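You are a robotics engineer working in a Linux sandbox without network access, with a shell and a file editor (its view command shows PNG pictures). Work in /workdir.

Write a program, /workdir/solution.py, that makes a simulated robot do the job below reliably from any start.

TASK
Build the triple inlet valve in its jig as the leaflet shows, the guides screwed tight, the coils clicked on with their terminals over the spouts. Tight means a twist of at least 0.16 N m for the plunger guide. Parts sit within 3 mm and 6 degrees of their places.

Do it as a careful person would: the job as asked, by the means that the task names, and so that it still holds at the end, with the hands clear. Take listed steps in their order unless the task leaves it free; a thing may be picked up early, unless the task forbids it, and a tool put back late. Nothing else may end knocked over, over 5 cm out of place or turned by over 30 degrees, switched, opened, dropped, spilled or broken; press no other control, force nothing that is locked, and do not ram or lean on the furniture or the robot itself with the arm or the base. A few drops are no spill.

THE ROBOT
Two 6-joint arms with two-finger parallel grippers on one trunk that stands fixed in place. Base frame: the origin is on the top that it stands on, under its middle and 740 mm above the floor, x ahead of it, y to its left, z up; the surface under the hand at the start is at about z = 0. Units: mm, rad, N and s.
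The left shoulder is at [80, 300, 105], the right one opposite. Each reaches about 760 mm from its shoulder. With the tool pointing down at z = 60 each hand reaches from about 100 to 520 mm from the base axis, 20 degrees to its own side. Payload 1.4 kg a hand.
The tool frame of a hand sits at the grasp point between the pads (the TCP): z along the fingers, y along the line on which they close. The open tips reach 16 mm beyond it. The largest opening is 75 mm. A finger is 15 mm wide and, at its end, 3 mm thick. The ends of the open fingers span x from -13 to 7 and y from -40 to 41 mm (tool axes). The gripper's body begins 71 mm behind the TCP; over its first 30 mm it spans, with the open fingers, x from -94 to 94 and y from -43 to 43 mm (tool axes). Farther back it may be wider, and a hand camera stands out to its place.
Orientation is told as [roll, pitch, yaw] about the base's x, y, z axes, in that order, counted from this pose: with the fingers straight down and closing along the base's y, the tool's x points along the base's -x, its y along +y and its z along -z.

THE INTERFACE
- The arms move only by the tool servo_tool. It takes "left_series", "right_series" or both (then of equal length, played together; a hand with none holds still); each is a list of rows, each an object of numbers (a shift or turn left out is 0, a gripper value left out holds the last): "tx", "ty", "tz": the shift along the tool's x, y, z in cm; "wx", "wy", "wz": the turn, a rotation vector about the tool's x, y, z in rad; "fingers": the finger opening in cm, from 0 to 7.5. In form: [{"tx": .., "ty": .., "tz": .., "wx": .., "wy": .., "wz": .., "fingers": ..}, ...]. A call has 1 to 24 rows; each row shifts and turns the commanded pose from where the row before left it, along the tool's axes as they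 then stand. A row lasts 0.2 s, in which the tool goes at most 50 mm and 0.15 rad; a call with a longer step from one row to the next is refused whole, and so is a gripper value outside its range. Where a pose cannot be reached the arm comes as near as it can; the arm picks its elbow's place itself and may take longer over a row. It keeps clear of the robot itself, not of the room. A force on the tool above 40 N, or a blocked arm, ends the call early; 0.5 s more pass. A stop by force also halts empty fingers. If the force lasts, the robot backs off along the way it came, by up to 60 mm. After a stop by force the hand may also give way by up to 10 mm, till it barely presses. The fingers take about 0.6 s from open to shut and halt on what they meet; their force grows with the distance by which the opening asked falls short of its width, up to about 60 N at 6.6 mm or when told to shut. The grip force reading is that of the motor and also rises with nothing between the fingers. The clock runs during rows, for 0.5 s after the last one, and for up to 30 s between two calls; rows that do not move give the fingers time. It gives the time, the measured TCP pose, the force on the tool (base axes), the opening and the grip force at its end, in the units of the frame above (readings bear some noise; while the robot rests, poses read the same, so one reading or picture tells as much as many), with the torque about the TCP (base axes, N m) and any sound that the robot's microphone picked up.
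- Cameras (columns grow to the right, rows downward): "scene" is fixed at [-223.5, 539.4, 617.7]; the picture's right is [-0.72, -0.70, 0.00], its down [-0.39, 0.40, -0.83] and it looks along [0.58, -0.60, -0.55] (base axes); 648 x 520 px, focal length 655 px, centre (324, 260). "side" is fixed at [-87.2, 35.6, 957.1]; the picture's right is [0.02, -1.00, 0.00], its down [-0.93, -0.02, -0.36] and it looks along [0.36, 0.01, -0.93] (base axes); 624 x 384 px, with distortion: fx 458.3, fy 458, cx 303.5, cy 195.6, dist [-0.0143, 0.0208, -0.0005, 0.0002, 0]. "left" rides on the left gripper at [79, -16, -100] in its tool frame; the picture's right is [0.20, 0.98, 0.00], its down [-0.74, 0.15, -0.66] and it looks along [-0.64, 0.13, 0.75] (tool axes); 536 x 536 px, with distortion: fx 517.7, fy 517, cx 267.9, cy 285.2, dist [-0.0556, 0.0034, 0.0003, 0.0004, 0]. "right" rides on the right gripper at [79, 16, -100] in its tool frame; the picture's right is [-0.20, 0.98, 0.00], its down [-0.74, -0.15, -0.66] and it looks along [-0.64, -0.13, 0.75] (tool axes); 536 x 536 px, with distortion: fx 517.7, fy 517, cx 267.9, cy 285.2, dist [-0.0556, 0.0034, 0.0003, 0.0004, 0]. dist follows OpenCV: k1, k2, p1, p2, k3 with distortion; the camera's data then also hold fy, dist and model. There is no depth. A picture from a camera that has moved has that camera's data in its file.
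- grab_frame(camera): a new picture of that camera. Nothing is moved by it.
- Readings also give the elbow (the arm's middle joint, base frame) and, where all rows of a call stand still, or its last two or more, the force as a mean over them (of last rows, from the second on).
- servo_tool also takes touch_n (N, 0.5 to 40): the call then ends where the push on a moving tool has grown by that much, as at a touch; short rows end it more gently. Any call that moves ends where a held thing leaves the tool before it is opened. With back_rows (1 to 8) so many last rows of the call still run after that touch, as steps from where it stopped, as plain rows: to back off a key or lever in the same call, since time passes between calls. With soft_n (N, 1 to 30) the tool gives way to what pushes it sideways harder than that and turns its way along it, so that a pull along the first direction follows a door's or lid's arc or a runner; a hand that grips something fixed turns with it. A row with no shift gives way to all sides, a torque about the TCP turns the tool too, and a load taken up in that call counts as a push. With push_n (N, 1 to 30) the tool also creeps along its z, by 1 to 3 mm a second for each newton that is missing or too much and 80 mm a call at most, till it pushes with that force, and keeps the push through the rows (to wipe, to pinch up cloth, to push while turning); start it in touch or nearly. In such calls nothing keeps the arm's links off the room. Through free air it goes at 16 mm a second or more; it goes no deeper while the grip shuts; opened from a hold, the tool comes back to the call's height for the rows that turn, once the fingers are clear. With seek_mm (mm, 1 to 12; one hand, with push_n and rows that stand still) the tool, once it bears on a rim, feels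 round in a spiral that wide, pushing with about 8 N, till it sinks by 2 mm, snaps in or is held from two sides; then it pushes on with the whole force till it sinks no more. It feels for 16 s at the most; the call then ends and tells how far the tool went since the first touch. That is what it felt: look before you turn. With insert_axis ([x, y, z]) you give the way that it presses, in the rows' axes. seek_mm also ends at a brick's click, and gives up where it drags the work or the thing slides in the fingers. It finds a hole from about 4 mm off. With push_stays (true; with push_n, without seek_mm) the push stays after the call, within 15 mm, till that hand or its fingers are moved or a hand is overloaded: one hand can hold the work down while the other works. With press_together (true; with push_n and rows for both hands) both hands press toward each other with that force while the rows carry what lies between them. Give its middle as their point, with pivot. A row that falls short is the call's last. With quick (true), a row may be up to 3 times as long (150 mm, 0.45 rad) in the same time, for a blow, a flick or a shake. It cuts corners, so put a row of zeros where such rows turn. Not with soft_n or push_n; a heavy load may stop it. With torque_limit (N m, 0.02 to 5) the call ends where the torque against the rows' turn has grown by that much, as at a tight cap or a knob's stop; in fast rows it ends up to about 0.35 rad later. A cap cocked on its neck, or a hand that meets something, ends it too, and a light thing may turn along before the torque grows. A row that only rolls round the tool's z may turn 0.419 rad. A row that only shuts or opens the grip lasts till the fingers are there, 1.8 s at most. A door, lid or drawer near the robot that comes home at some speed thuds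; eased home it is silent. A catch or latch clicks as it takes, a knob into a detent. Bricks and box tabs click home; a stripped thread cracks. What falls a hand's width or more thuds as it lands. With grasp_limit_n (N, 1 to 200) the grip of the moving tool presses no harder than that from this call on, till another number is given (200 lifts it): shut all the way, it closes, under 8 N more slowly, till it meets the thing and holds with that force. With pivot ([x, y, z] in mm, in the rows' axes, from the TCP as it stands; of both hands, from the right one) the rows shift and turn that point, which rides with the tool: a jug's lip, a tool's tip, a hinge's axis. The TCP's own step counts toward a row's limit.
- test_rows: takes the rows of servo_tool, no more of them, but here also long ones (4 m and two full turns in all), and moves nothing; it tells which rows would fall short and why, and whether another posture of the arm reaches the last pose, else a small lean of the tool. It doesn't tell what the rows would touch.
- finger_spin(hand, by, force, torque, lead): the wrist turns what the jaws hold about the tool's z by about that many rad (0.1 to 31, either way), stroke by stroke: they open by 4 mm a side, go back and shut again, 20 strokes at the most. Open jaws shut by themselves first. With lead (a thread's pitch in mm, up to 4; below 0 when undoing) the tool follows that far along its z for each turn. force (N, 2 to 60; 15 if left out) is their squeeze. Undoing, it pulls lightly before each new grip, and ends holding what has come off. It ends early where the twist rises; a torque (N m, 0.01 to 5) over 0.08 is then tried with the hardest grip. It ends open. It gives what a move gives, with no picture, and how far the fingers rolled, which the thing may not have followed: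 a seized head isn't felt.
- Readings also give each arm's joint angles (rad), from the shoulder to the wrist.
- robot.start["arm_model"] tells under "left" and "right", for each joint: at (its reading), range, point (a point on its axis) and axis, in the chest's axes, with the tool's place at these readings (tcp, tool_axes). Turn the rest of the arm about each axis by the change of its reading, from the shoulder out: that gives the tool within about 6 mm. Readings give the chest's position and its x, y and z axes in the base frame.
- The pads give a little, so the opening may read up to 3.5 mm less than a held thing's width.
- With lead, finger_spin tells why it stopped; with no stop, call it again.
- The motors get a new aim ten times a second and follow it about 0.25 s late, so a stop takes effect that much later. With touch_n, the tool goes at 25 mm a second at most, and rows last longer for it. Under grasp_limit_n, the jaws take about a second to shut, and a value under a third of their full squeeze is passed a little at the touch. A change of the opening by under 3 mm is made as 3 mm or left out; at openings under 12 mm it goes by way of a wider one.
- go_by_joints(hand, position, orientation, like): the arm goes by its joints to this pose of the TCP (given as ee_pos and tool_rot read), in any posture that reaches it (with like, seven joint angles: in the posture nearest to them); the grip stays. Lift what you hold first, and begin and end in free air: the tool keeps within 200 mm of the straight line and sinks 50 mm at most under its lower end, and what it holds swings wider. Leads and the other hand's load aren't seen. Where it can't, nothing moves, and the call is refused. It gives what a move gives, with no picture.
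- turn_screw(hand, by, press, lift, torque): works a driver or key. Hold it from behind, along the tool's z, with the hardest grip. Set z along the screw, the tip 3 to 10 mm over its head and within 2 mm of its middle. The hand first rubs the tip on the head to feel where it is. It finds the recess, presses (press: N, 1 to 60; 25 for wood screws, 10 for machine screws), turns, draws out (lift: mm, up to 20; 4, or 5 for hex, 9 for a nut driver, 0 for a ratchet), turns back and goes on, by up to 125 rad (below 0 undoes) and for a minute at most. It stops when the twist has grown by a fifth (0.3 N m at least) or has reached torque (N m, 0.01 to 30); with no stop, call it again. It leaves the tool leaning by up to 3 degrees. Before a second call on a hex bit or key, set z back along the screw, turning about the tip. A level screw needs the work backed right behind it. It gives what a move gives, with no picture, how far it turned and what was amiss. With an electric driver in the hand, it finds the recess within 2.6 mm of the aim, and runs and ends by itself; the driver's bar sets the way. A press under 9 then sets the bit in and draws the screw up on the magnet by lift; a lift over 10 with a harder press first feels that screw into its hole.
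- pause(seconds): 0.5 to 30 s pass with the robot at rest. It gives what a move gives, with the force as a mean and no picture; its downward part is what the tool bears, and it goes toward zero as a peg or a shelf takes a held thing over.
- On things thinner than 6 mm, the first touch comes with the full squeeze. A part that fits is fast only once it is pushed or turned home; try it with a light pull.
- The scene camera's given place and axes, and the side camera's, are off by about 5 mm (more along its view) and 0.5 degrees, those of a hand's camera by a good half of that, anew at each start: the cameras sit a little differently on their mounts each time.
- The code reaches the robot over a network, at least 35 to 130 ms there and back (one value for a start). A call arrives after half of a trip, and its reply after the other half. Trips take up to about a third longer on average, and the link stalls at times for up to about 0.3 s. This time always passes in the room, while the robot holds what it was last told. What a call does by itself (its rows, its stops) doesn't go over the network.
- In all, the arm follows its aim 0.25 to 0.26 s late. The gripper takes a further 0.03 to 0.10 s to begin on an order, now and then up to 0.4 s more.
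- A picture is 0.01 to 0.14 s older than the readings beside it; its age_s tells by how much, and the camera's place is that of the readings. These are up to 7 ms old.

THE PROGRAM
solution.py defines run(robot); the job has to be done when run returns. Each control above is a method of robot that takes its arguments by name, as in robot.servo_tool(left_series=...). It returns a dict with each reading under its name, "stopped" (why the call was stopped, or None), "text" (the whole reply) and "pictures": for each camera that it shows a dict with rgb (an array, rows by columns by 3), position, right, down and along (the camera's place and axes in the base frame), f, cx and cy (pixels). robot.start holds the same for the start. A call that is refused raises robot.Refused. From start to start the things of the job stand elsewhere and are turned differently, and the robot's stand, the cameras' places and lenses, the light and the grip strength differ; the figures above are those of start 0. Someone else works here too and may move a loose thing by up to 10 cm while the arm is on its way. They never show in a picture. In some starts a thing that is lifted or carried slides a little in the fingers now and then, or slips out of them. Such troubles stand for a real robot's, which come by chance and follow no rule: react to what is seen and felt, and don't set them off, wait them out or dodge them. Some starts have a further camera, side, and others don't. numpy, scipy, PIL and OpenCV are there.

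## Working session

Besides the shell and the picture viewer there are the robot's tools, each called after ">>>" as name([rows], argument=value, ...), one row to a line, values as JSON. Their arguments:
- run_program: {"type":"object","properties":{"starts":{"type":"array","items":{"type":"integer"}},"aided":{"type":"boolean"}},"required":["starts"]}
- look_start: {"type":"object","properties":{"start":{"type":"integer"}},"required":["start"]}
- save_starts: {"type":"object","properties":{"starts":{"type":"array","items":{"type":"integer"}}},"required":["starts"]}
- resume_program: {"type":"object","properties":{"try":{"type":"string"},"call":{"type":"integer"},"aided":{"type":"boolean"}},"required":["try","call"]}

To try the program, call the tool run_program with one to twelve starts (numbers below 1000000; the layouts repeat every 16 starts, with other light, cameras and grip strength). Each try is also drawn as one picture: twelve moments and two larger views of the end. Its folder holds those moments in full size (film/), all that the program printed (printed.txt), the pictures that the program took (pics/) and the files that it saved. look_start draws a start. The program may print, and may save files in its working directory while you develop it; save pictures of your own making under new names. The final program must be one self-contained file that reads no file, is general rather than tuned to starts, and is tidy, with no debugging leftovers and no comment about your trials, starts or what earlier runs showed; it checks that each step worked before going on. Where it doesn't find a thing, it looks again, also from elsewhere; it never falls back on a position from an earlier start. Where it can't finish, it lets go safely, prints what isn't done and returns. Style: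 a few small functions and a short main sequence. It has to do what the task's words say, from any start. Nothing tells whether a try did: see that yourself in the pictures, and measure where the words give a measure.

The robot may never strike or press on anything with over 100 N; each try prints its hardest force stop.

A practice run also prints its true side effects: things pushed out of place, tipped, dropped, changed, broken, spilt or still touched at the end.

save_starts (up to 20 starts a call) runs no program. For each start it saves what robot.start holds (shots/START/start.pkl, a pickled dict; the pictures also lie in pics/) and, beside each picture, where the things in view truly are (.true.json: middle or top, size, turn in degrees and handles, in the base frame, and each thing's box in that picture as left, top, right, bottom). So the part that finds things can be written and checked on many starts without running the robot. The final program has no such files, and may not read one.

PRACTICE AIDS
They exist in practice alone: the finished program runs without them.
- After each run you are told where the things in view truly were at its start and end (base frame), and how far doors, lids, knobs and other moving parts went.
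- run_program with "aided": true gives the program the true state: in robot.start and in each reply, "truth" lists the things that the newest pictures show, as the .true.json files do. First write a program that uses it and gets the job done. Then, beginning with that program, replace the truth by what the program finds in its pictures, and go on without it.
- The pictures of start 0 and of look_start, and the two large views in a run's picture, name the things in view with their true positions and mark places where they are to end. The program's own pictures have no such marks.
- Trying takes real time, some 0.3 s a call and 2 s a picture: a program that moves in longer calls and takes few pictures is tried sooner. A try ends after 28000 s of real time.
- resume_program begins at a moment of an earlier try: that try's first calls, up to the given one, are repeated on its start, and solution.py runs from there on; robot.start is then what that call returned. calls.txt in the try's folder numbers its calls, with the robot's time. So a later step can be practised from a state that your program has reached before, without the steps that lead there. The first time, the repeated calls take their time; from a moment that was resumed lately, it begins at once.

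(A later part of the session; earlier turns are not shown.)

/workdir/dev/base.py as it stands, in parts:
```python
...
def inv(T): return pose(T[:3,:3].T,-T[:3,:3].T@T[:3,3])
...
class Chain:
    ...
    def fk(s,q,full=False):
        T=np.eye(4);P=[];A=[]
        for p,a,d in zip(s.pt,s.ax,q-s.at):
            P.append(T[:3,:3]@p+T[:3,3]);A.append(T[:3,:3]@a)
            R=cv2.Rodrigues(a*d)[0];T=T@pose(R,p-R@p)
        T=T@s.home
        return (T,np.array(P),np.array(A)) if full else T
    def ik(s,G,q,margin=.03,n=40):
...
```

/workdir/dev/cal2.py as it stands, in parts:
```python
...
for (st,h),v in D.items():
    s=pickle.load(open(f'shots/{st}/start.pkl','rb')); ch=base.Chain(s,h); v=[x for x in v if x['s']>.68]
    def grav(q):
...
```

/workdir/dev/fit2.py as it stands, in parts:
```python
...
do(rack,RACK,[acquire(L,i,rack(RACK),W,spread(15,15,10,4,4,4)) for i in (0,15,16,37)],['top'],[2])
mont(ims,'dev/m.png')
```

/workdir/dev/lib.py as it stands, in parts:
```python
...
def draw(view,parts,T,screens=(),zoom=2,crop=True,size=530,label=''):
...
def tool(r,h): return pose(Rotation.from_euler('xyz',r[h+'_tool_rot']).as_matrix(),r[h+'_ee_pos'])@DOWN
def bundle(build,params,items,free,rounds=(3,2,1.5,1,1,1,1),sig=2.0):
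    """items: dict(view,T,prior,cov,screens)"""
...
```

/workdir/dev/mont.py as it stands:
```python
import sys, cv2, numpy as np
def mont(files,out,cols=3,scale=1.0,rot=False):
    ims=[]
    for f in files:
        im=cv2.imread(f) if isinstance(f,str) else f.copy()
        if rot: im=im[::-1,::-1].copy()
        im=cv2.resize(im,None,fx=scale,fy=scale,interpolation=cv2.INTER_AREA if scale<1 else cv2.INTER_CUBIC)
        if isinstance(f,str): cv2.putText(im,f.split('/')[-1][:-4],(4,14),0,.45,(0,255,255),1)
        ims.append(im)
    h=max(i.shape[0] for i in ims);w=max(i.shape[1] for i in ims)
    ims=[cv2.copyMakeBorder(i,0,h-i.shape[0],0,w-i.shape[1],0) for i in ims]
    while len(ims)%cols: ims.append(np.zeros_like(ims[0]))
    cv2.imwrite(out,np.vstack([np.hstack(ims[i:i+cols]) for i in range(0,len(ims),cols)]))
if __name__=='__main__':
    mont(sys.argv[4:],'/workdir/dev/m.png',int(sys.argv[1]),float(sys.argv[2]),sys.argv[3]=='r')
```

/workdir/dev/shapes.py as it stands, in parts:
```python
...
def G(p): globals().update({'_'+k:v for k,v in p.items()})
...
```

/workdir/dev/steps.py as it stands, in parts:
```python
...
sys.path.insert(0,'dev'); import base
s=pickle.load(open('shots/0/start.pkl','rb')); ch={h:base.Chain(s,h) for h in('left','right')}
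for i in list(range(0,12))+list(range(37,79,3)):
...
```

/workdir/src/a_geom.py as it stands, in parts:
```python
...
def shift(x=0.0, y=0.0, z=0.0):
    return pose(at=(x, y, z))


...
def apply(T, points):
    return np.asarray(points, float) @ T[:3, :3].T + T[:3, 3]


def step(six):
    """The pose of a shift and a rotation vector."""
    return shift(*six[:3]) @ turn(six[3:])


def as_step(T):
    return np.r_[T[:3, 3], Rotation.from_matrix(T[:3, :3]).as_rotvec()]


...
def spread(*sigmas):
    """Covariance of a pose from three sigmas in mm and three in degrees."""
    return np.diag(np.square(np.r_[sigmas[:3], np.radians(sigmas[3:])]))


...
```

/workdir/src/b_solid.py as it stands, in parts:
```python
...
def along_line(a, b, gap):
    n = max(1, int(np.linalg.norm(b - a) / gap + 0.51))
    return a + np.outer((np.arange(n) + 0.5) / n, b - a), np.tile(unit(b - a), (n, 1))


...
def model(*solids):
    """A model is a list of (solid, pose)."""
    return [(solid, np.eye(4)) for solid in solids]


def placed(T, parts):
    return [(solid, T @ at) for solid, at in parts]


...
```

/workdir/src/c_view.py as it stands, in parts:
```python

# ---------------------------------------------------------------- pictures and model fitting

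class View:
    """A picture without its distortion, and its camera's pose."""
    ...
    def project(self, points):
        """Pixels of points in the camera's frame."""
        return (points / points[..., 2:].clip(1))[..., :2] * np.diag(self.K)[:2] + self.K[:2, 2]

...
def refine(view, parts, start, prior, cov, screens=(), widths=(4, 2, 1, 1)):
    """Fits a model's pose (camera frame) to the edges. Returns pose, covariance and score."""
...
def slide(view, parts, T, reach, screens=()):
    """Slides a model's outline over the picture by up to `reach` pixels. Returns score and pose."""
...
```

```bash
cd /workdir; cat > dev/fing.py <<'E'
from shapes import *
L=pickle.load(open('runs/005_start9/log.pkl','rb'))
ims=[]
for i in (0,2,4,6,8,10):
    v=View(L[i]['pic']); im=np.uint8(255*(v.rgb[:,:,::-1]/255).clip(0,1)**.55).copy()
    for k in range(0,536,50):
        cv2.putText(im,str(k),(k,10),0,.33,(255,255,0)); cv2.putText(im,str(k),(0,k+4),0,.33,(255,255,0))
        for j in range(0,536,50): cv2.circle(im,(k,j),1,(255,0,255))
    ims.append(im); e=L[i]; print(e['r'][e['h']+'_width'], as_step(inv(tool(e['r'],e['h']))@v.pose))
mont(ims,'dev/m.png')
S=pickle.load(open('shots/0/start.pkl','rb'))['pictures']['scene']['rgb'][:,:,::-1]
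ims=[]
for st,c in ((0,(380,120)),(0,(70,290)),(9,(370,110)),(4,(310,160)),(12,(150,160)),(11,(360,100))):
    S=pickle.load(open(f'shots/{st}/start.pkl','rb'))['pictures']['scene']['rgb'][:,:,::-1]
    im=cv2.getRectSubPix(np.ascontiguousarray(S),(200,200),c); ims.append(cv2.resize(np.uint8(255*(im/255)**.55),(400,400),interpolation=cv2.INTER_CUBIC))
mont(ims,'dev/m1.png')
E
python3 dev/fing.py
```

```text
75.0 [  78.47   15.39 -100.81   -0.52   -0.63    1.69]
35.0 [  78.78   15.21 -100.88   -0.51   -0.63    1.69]
0.0 [  78.71   15.5  -101.12   -0.51   -0.63    1.69]
75.0 [ 78.64 -16.54 -99.84  -0.6   -0.49   1.3 ]
35.0 [ 78.54 -16.54 -99.86  -0.6   -0.49   1.3 ]
0.0 [ 78.54 -16.64 -99.86  -0.6   -0.49   1.3 ]
```

View /workdir/dev/m.png

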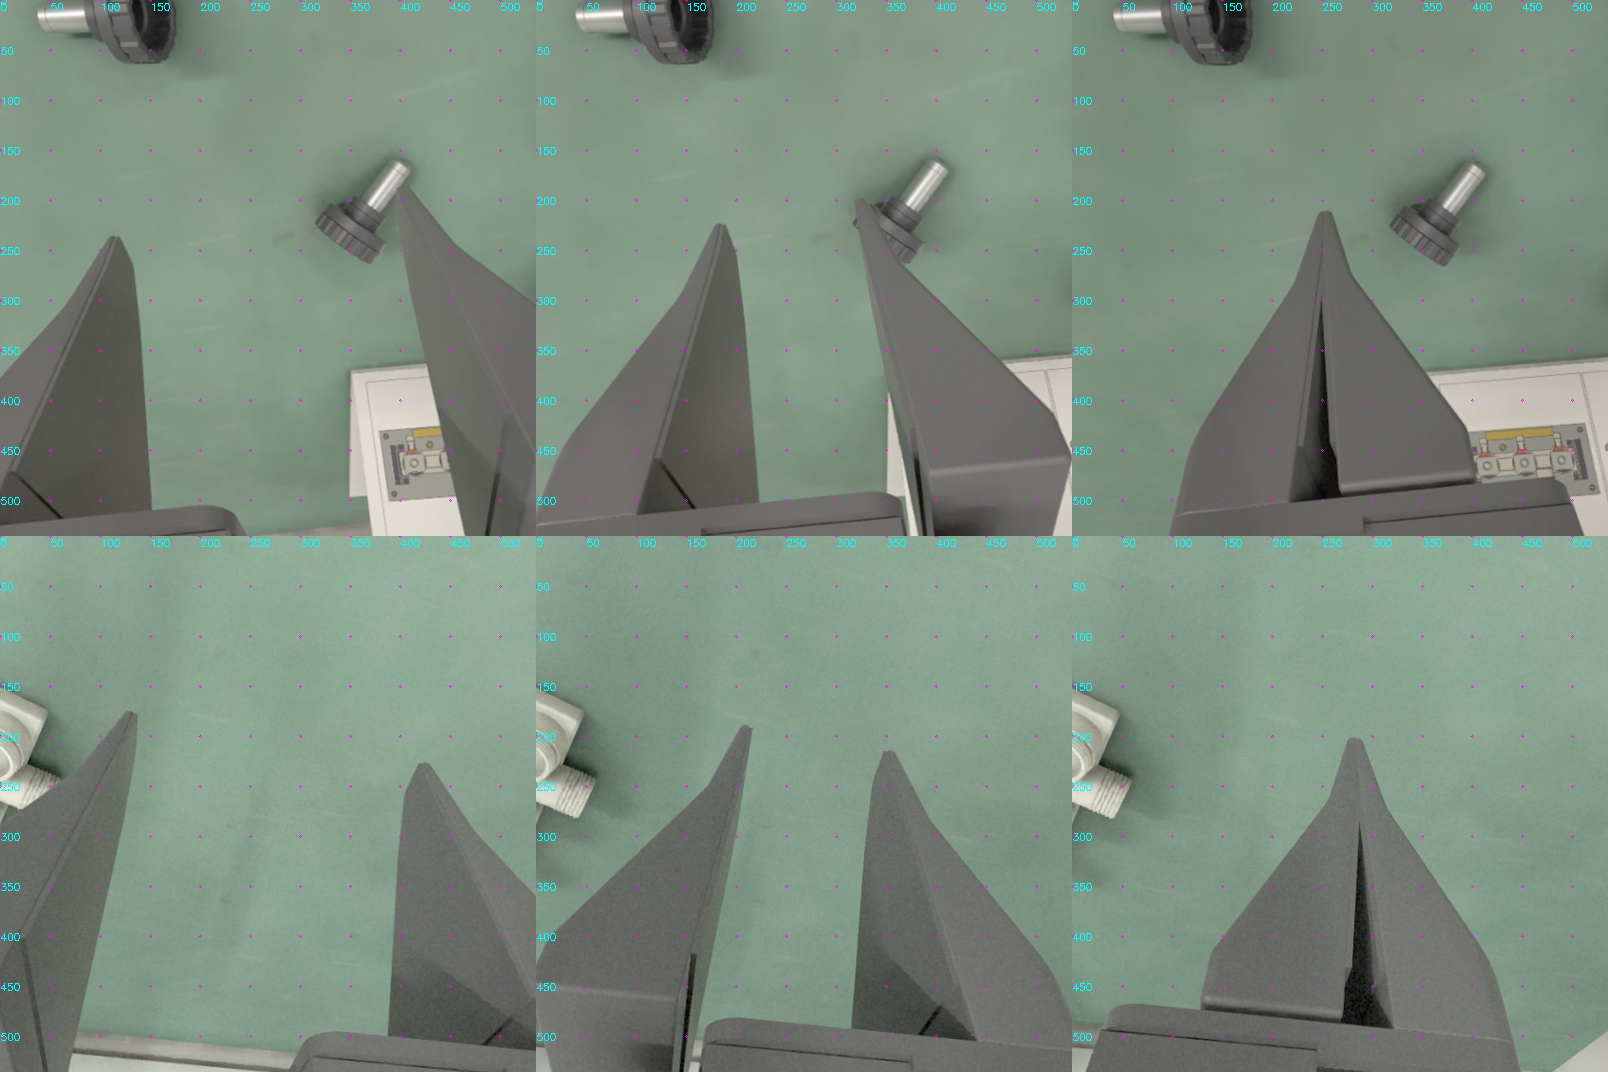

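View /workdir/dev/m1.png

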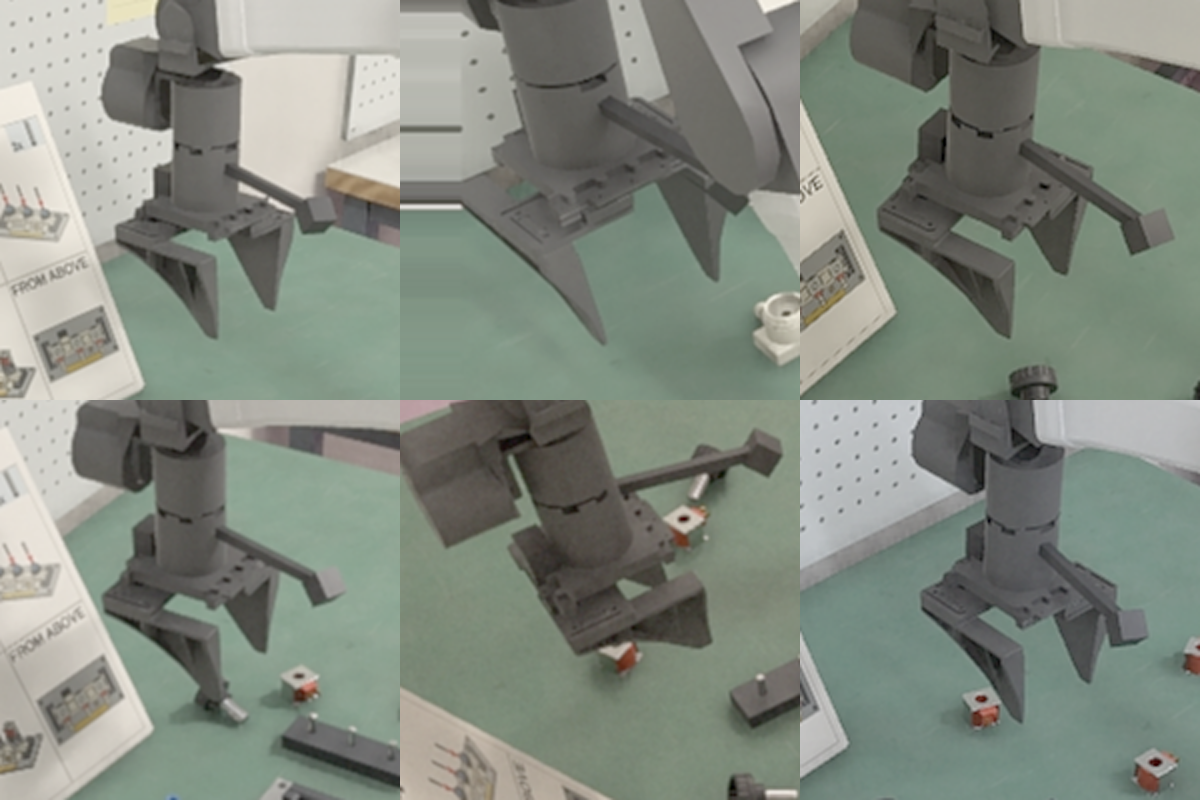

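```bash
cd /workdir; cat > dev/fing2.py <<'E'
from shapes import *
from scipy.optimize import least_squares
L=pickle.load(open('runs/005_start9/log.pkl','rb'))
V={i:View(L[i]['pic']) for i in (0,2,4,6,8,10)}
CT={i:inv(V[i].pose)@tool(L[i]['r'],L[i]['h']) for i in V}; Wd={0:75,2:35,4:0,6:75,8:35,10:0}
pts={'tip':[(0,-1,115,236),(2,-1,185,224),(4,-1,250,211),(0,1,400,185),(2,1,327,199),(6,-1,132,176),(6,1,423,228),(8,-1,210,190),(8,1,353,215)],
'far':[(0,-1,133,263),(2,-1,200,250),(6,1,406,255),(8,1,337,242)],
'kink':[(0,-1,68,303),(2,-1,147,295),(4,-1,222,284),(0,1,455,246),(4,1,281,275),(6,1,475,297),(8,1,395,284),(8,-1,172,252),(10,-1,258,264),(10,1,315,274)],
'inner':[(0,-1,12,470),(2,-1,120,457),(6,-1,24,400),(8,-1,155,418),(2,1,375,428)],
'outer':[(4,-1,122,440),(4,1,395,432),(10,-1,140,416),(10,1,422,438),(2,1,515,410)],
'oc':[(2,1,533,457),(4,1,405,470),(10,-1,130,460)],
'ic':[(2,1,395,470),(4,1,268,485),(8,-1,141,462),(10,-1,272,475)]}
for k,o in pts.items():
    f=lambda p:np.concatenate([V[i].project(apply(CT[i],[p[0],s*(Wd[i]/2+p[1]),p[2]]))-(u,v) for i,s,u,v in o])
    r=least_squares(f,[0,0,0]); print(k,r.x,np.abs(r.fun).mean())
for i,s,u,v in [(0,-1,152,510),(2,-1,222,500),(6,1,388,495),(8,1,317,487),(0,-1,142,350),(6,1,397,350)]:
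    C=inv(CT[i]); d=C[:3,:3]@np.linalg.inv(V[i].K)@[u,v,1]; t=(s*Wd[i]/2-C[1,3])/d[1]; print(C[:3,3]+t*d)
E
python3 dev/fing2.py
```

```text
tip [13.83 -1.01  4.56] 6.1852432579485725
far [-3.12  3.33 16.7 ] 3.1484818317393284
kink [ 13.2    5.19 -19.07] 6.704612363611124
inner [ 15.45   0.67 -58.89] 8.482919965681788
outer [ 12.12  20.92 -56.26] 7.70619755805239
oc [  3.76  21.89 -59.54] 4.896812623255831
ic [ 11.82   2.05 -63.56] 5.530135688387844
[-37.82 -37.5  -41.46]
[-29.05 -17.5  -45.1 ]
[-35.76  37.5  -37.47]
[-29.75  17.5  -40.69]
[-14.72 -37.5   -9.55]
[-14.54  37.5   -8.35]
```

```bash
cd /workdir; cat >> dev/fing2.py <<'E'
print()
ks=list(pts)
def f(p):
    r=[p[:12]/np.tile([2.5,2.5,2.5,.3,.3,.3],2),[(p[13]-1)/.5,(p[14]-16)/.5]]
    for n,k in enumerate(ks):
        P=p[12+3*n:15+3*n]
        for i,s,u,v in pts[k]: r.append((V[i].project(apply(CT[i]@step(p[6*(i>5):6*(i>5)+6]*[1,1,1,DEG,DEG,DEG]),[P[0],s*(Wd[i]/2+P[1]),P[2]]))-(u,v))/2)
    return np.concatenate(r)
r=least_squares(f,np.zeros(12+21),loss='soft_l1'); print(r.x[:12],np.abs(r.fun).mean())
for n,k in enumerate(ks): print(k,r.x[12+3*n:15+3*n])
for i,s,u,v in [(0,-1,133,263),(0,-1,152,510),(2,-1,222,500),(6,1,388,495),(8,1,317,487),(0,-1,142,350),(6,1,397,350)]:
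    C=inv(CT[i]@step(r.x[6*(i>5):6*(i>5)+6]*[1,1,1,DEG,DEG,DEG])); d=C[:3,:3]@np.linalg.inv(V[i].K)@[u,v,1]; t=(s*Wd[i]/2-C[1,3])/d[1]; print(C[:3,3]+t*d)
E
python3 dev/fing2.py | tail -15
```

```text
[-1.47 -3.31 -1.06 -0.03  0.08 -0.02  1.48  2.05 -0.22  0.15 -0.08 -0.2 ] 0.7174437544050765
tip [ 7.4   1.29 15.95]
far [-2.56  0.31 16.39]
kink [  7.94   6.75 -11.99]
inner [  8.18   3.73 -53.28]
outer [  1.88  24.9  -48.62]
oc [  7.73  24.33 -60.6 ]
ic [ 12.44   4.84 -63.28]
[ -2.47 -37.5   15.68]
[-43.56 -37.5  -36.76]
[-38.44 -17.5  -38.45]
[-42.28  37.5  -34.65]
[-38.6   17.5  -36.49]
[-19.05 -37.5   -2.84]
[-19.83  37.5   -4.59]
```

```bash
cd /workdir; cat >> dev/shapes.py <<'E'
FING=dict(f0=7.,b0=-3.,t0=2.5,zk=-12.,f1=7.5,tk=6.8,b1=-24.5,z2=-48.,f2=8.,f3=3.,g=3.,t2=24.,b2=-52.,g0=0.01,g1=0.02,g2=1.)
class Sil(Block):
    def __init__(s,c):
        s.corners=np.array(c,float); s.planes=ConvexHull(s.corners).equations
    def edges(s,eye,gap): return [along_line(s.corners[a],s.corners[b],gap) for a,b in s.use]
def fingers(p,w):
    G(p); m=[]
    A=[(_f0,_g0,16),(_f0,_t0,16),(_b0,_g0,16),(_b0,_t0,16)]; B=[(_f1,_g1,_zk),(_f1,_tk,_zk),(_b1,_g1,_zk),(_b1,3,_zk)]; C=[(_f2,_g,_z2),(_f3,_t2,_z2),(_b2,_g2,_z2),(_b2,10,_z2)]
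    for s in (1,-1):
        a=Sil(np.array(A+B)*[1,s,1]); a.use=[(0,1),(0,2),(1,5),(2,6)]
        b=Sil(np.array(B+C)*[1,s,1]); b.use=[(1,5),(2,6)]
        m+=placed(shift(0,s*w/2),model(a,b))
    return m
E
cat > dev/fing3.py <<'E'
from shapes import *
items=[]
def add(pic,r,h,key):
    v=View(pic); v.screened[465:]=1; T0=inv(v.pose)@tool(r,h); cov=spread(2.5,2.5,2.5,.5,.5,.5); parts=fingers(FING,75)
    s,T=slide(v,parts,T0,30); T,c,s=refine(v,parts,T,T0,cov,widths=(5,4,3,2,2))
    items.append(dict(view=v,T=T,prior=T0,cov=cov,i=key))
for st in range(16):
    s=pickle.load(open(f'shots/{st}/start.pkl','rb'))
    for h in ('left','right'): add(s['pictures'][h],s,h,(st,h))
p=bundle(lambda p:fingers(p,75),dict(FING),items,[k for k in FING if k not in('g','f2','z2','g0')],rounds=(3,2,2,1.5,1,1,1),sig=1.5)
E=np.array([as_step(inv(it['prior'])@it['T'])*[1,1,1,57,57,57] for it in items]); print(E[::2].mean(0),E[1::2].mean(0),E.std(0),[round(float(it['score']),2) for it in items])
ims=[draw(it['view'],fingers(p,75),it['T'],crop=False) for it in items[:2]]
for st in (9,5,4):
  L=pickle.load(open(f'runs/005_start{st}/log.pkl','rb'))
  for i in range(12):
    e=L[i];v=View(e['pic']); v.screened[465:]=1; T0=inv(v.pose)@tool(e['r'],e['h']); w=e['r'][e['h']+'_width']; parts=fingers(p,w)
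    if i%6==0: s,T=slide(v,parts,T0,30)
    T,c,s=refine(v,parts,T,T0,spread(2.5,2.5,2.5,.5,.5,.5),widths=(4,2,1,1))
    if i%6<5: print(st,e['h'],w,as_step(inv(T0)@T)*[1,1,1,57,57,57],round(s,2))
    if st==9 and i in(2,): ims.append(draw(v,parts,T,crop=False))
mont(ims,'dev/m.png'); pickle.dump(p,open('dev/fingp.pkl','wb'))
E
python3 dev/fing3.py
```

```text
score 0.885 f0=7.28(0.37) b0=-4.65(0.39) t0=2.85(0.06) zk=-10.90(0.36) f1=7.54(0.40) tk=7.43(0.15) b1=-28.30(0.49) f3=7.89(0.56) t2=22.41(0.56) b2=-58.84(0.91) g1=0.77(0.09) g2=2.85(0.19)
[-0.83  0.49  0.16  0.03  0.03  0.05] [-0.4  -0.06 -1.19  0.05  0.06  0.06] [2.22 1.79 3.09 0.17 0.15 0.14] [0.91, 0.9, 0.86, 0.91, 0.89, 0.91, 0.91, 0.87, 0.87, 0.84, 0.88, 0.91, 0.92, 0.9, 0.9, 0.84, 0.86, 0.9, 0.81, 0.88, 0.91, 0.91, 0.88, 0.89, 0.89, 0.89, 0.88, 0.89, 0.85, 0.91, 0.89, 0.89]
9 right 75.0 [-1.67 -3.8  -0.56  0.3   0.1   0.1 ] 0.86
9 right 55.0 [-1.64 -4.01 -0.52  0.36  0.05  0.09] 0.86
9 right 35.0 [-1.38 -4.04 -0.43  0.43  0.02  0.08] 0.82
9 right 15.0 [-0.73 -3.79 -1.59  0.39 -0.07  0.16] 0.93
9 right 0.0 [-4.43 -4.46 -0.72  0.11 -0.54  0.02] 0.71
9 left 75.0 [ 1.59  2.17  0.16  0.01 -0.11 -0.17] 0.87
9 left 55.0 [ 1.5   2.04  0.23 -0.06 -0.21 -0.23] 0.9
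9 left 35.0 [ 1.38  2.14  0.38 -0.14 -0.26 -0.28] 0.9
9 left 15.0 [ 1.86  1.95 -0.3  -0.12 -0.34 -0.29] 0.93
9 left 0.0 [-2.43  2.96  2.95 -0.22 -0.92 -0.  ] 0.81
5 right 75.0 [-0.03 -0.29 -1.42 -0.02 -0.26 -0.07] 0.91
5 right 55.0 [-0.04 -0.4  -1.37 -0.07 -0.35 -0.05] 0.9
5 right 35.0 [-0.05 -0.41 -1.31  0.   -0.37 -0.13] 0.9
5 right 15.0 [ 0.04 -0.29 -1.37 -0.05 -0.42 -0.08] 0.92
5 right 0.0 [-5.   -1.49  1.7   0.1  -0.97  0.03] 0.79
5 left 75.0 [-5.23 -0.62  1.03  0.44 -0.04  0.03] 0.86
5 left 55.0 [-5.03 -0.75  0.98  0.34 -0.22  0.09] 0.84
5 left 35.0 [-5.18 -0.64  1.08  0.34 -0.24 -0.13] 0.84
5 left 15.0 [-4.48 -0.89 -0.35  0.29 -0.3  -0.17] 0.9
5 left 0.0 [-7.62 -0.26  1.1   0.08 -0.97 -0.05] 0.66
4 right 75.0 [ 1.37  1.21 -4.83  0.09  0.32  0.24] 0.89
4 right 55.0 [ 1.08  1.19 -4.96  0.08  0.32  0.29] 0.86
4 right 34.9 [ 1.58  1.4  -5.12  0.1   0.22  0.22] 0.86
4 right 15.0 [-1.81  0.31  0.34  0.48 -0.1   0.29] 0.79
4 right 0.0 [-4.9  -0.13  0.38  0.19 -0.56 -0.  ] 0.87
4 left 75.0 [ 0.41 -0.3  -5.95  0.35  0.22 -0.06] 0.88
4 left 55.0 [ 0.55 -0.4  -5.68  0.38  0.21 -0.03] 0.88
4 left 34.9 [ 0.64 -0.48 -6.08  0.23  0.1   0.02] 0.86
4 left 15.0 [-0.05 -0.45 -4.95  0.19  0.16 -0.13] 0.89
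4 left 0.0 [-5.66  0.69 -0.75  0.09 -0.54 -0.04] 0.86
```

View /workdir/dev/m.png

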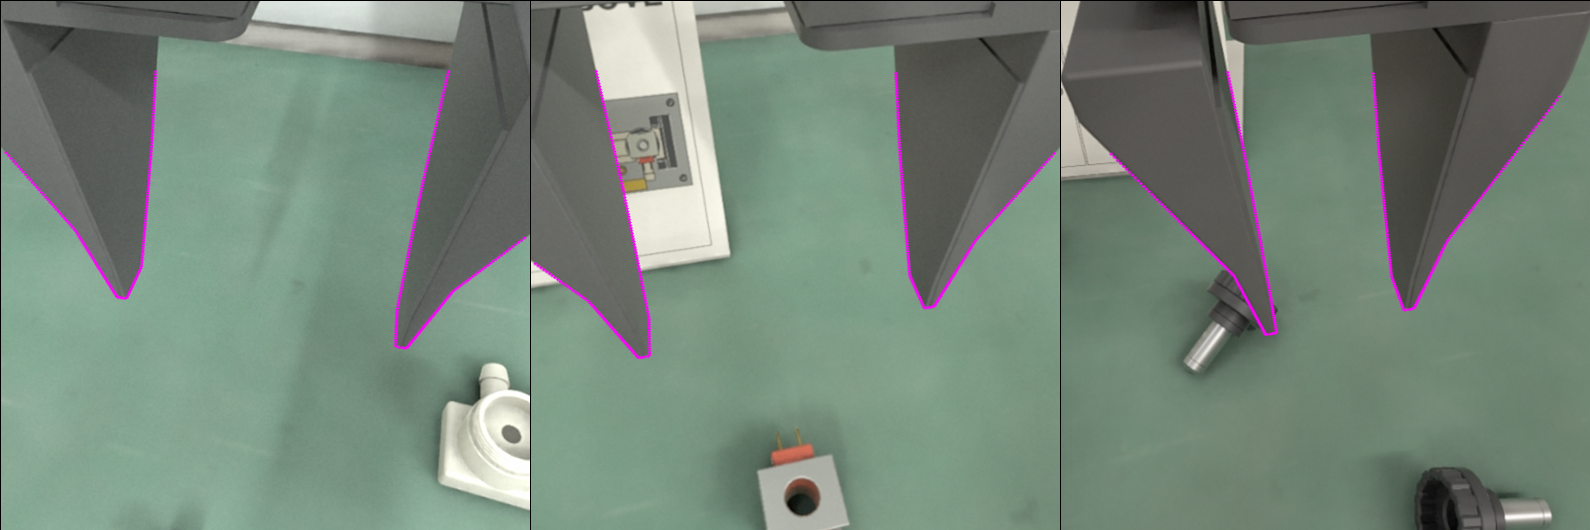

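```bash
cd /workdir; cat > dev/stiff.py <<'E'
from shapes import *
import base
for run,st in (('004_start0',0),('005_start9',9),('005_start5',5),('005_start4',4)):
    L=pickle.load(open(f'runs/{run}/log.pkl','rb')); s=pickle.load(open(f'shots/{st}/start.pkl','rb'))
    for h in ('left','right'):
        c=base.Chain(s,h); A=[];B=[]
        for e in L:
            if e['h']!=h: continue
            r=e['r'];q=c.ik(tool(r,h),np.array(r[h+'_joint angles'])[[0,1,3,4,5,6]],margin=0); qc=c.ik(e['cmd'],q,margin=0)
            T,P,ax=c.fk(q,True); J=np.vstack([np.cross(ax,T[:3,3]-P).T/1000,ax.T])
            A.append(qc-q);B.append(J.T@np.r_[r[h+'_force'],r[h+'_torque']])
        A=np.array(A);B=np.array(B)
        print(st,h,'K',np.array([np.polyfit(A[:,j],B[:,j],1)[0] for j in range(6)]),'corr',np.array([np.corrcoef(A[:,j],B[:,j])[0,1] for j in range(6)]),'\n     lag lo',np.percentile(A,12,0)*1e3,'hi',np.percentile(A,88,0)*1e3)
E
python3 dev/stiff.py
```

```text
0 left K [ -10.35   30.78 -113.85  117.56   -0.09    1.63] corr [-0.09  0.53 -0.84  0.79 -0.    0.05] 
     lag lo [ -1.06 -13.99 -15.48  -6.11   0.44  -7.87] hi [ 3.45 14.51  8.08  9.54  2.15  5.81]
0 right K [ -33.76   25.07 -114.38  100.84    8.75   -3.51] corr [-0.63  0.56 -0.9   0.6   0.32 -0.22] 
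     lag lo [ -4.63 -14.79 -15.19  -5.16  -3.14  -8.72] hi [ 5.65 12.01 11.08  6.7   5.54  8.94]
9 left K [ -18.52   32.92 -117.28   63.5   -11.33   -5.81] corr [-0.18  0.68 -0.81  0.49 -0.59 -0.23] 
     lag lo [ -5.79 -13.41 -11.54  -5.09  -9.93  -7.59] hi [ 3.96 13.52 11.58  8.03  7.92  5.99]
9 right K [-16.35  16.32 -78.5   30.41  -1.97  -9.8 ] corr [-0.13  0.46 -0.67  0.27 -0.1  -0.5 ] 
     lag lo [ -3.84 -13.33  -9.1   -7.45  -7.55  -8.09] hi [ 3.37 11.22 11.47  8.63  7.49  7.27]
5 left K [ -19.84   35.46 -104.85   15.58   -6.05   -4.79] corr [-0.24  0.77 -0.85  0.13 -0.3  -0.22] 
     lag lo [ -5.14 -11.52 -11.79  -7.82  -9.47  -5.21] hi [ 4.15 10.08 11.65  6.94  8.6   6.86]
5 right K [ -21.06   31.12 -114.96   55.42  -11.43   -2.35] corr [-0.14  0.71 -0.81  0.43 -0.59 -0.08] 
     lag lo [ -5.34 -13.34 -13.55  -9.5   -9.16  -8.12] hi [ 3.15 13.64  9.42  8.98  7.75  5.09]
4 left K [   4.17   34.87 -114.65  103.18   -8.22   -8.65] corr [ 0.03  0.58 -0.8   0.63 -0.38 -0.25] 
     lag lo [ -3.53 -17.95 -14.64  -9.4   -8.06  -9.07] hi [ 4.95 12.86 10.72  8.43  8.11  6.24]
4 right K [-38.35  20.49 -80.13  57.77  -6.14  -3.74] corr [-0.34  0.41 -0.66  0.49 -0.22 -0.16] 
     lag lo [ -3.46  -7.47 -11.46  -4.38  -6.78  -5.37] hi [3.04 8.39 9.63 7.48 7.15 6.32]
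```

```bash
cd /workdir; cat > dev/room.py <<'E'
from shapes import *
from rect import rect
ims=[]
for st,c in ((8,'side'),(14,'side'),(13,'side'),(3,'side'),(0,'side'),(5,'side')):
    p=pickle.load(open(f'shots/{st}/start.pkl','rb'))['pictures'][c]
    xs=np.arange(1000,-300,-4.); ys=np.arange(1100,-1000,-4.)
    Xg,Yg=np.meshgrid(xs,ys,indexing='ij'); v=View(p); m=v.project(apply(inv(v.pose),np.dstack([Xg,Yg,0*Xg])))
    im=np.uint8(cv2.remap(v.rgb[:,:,::-1].copy(),np.float32(m),None,1).clip(0,255))
    for x in range(-200,1000,100):
        cv2.putText(im,str(x),(0,(1000-x)//4+4),0,.3,(0,255,255))
        for y in range(-900,1100,100): cv2.circle(im,((1100-y)//4,(1000-x)//4),1,(255,0,255)); cv2.putText(im,str(y//100),((1100-y)//4-4,10),0,.3,(0,255,255))
    ims.append(im)
mont(ims,'dev/m.png')
E
python3 dev/room.py
```

```text
(no output)
```

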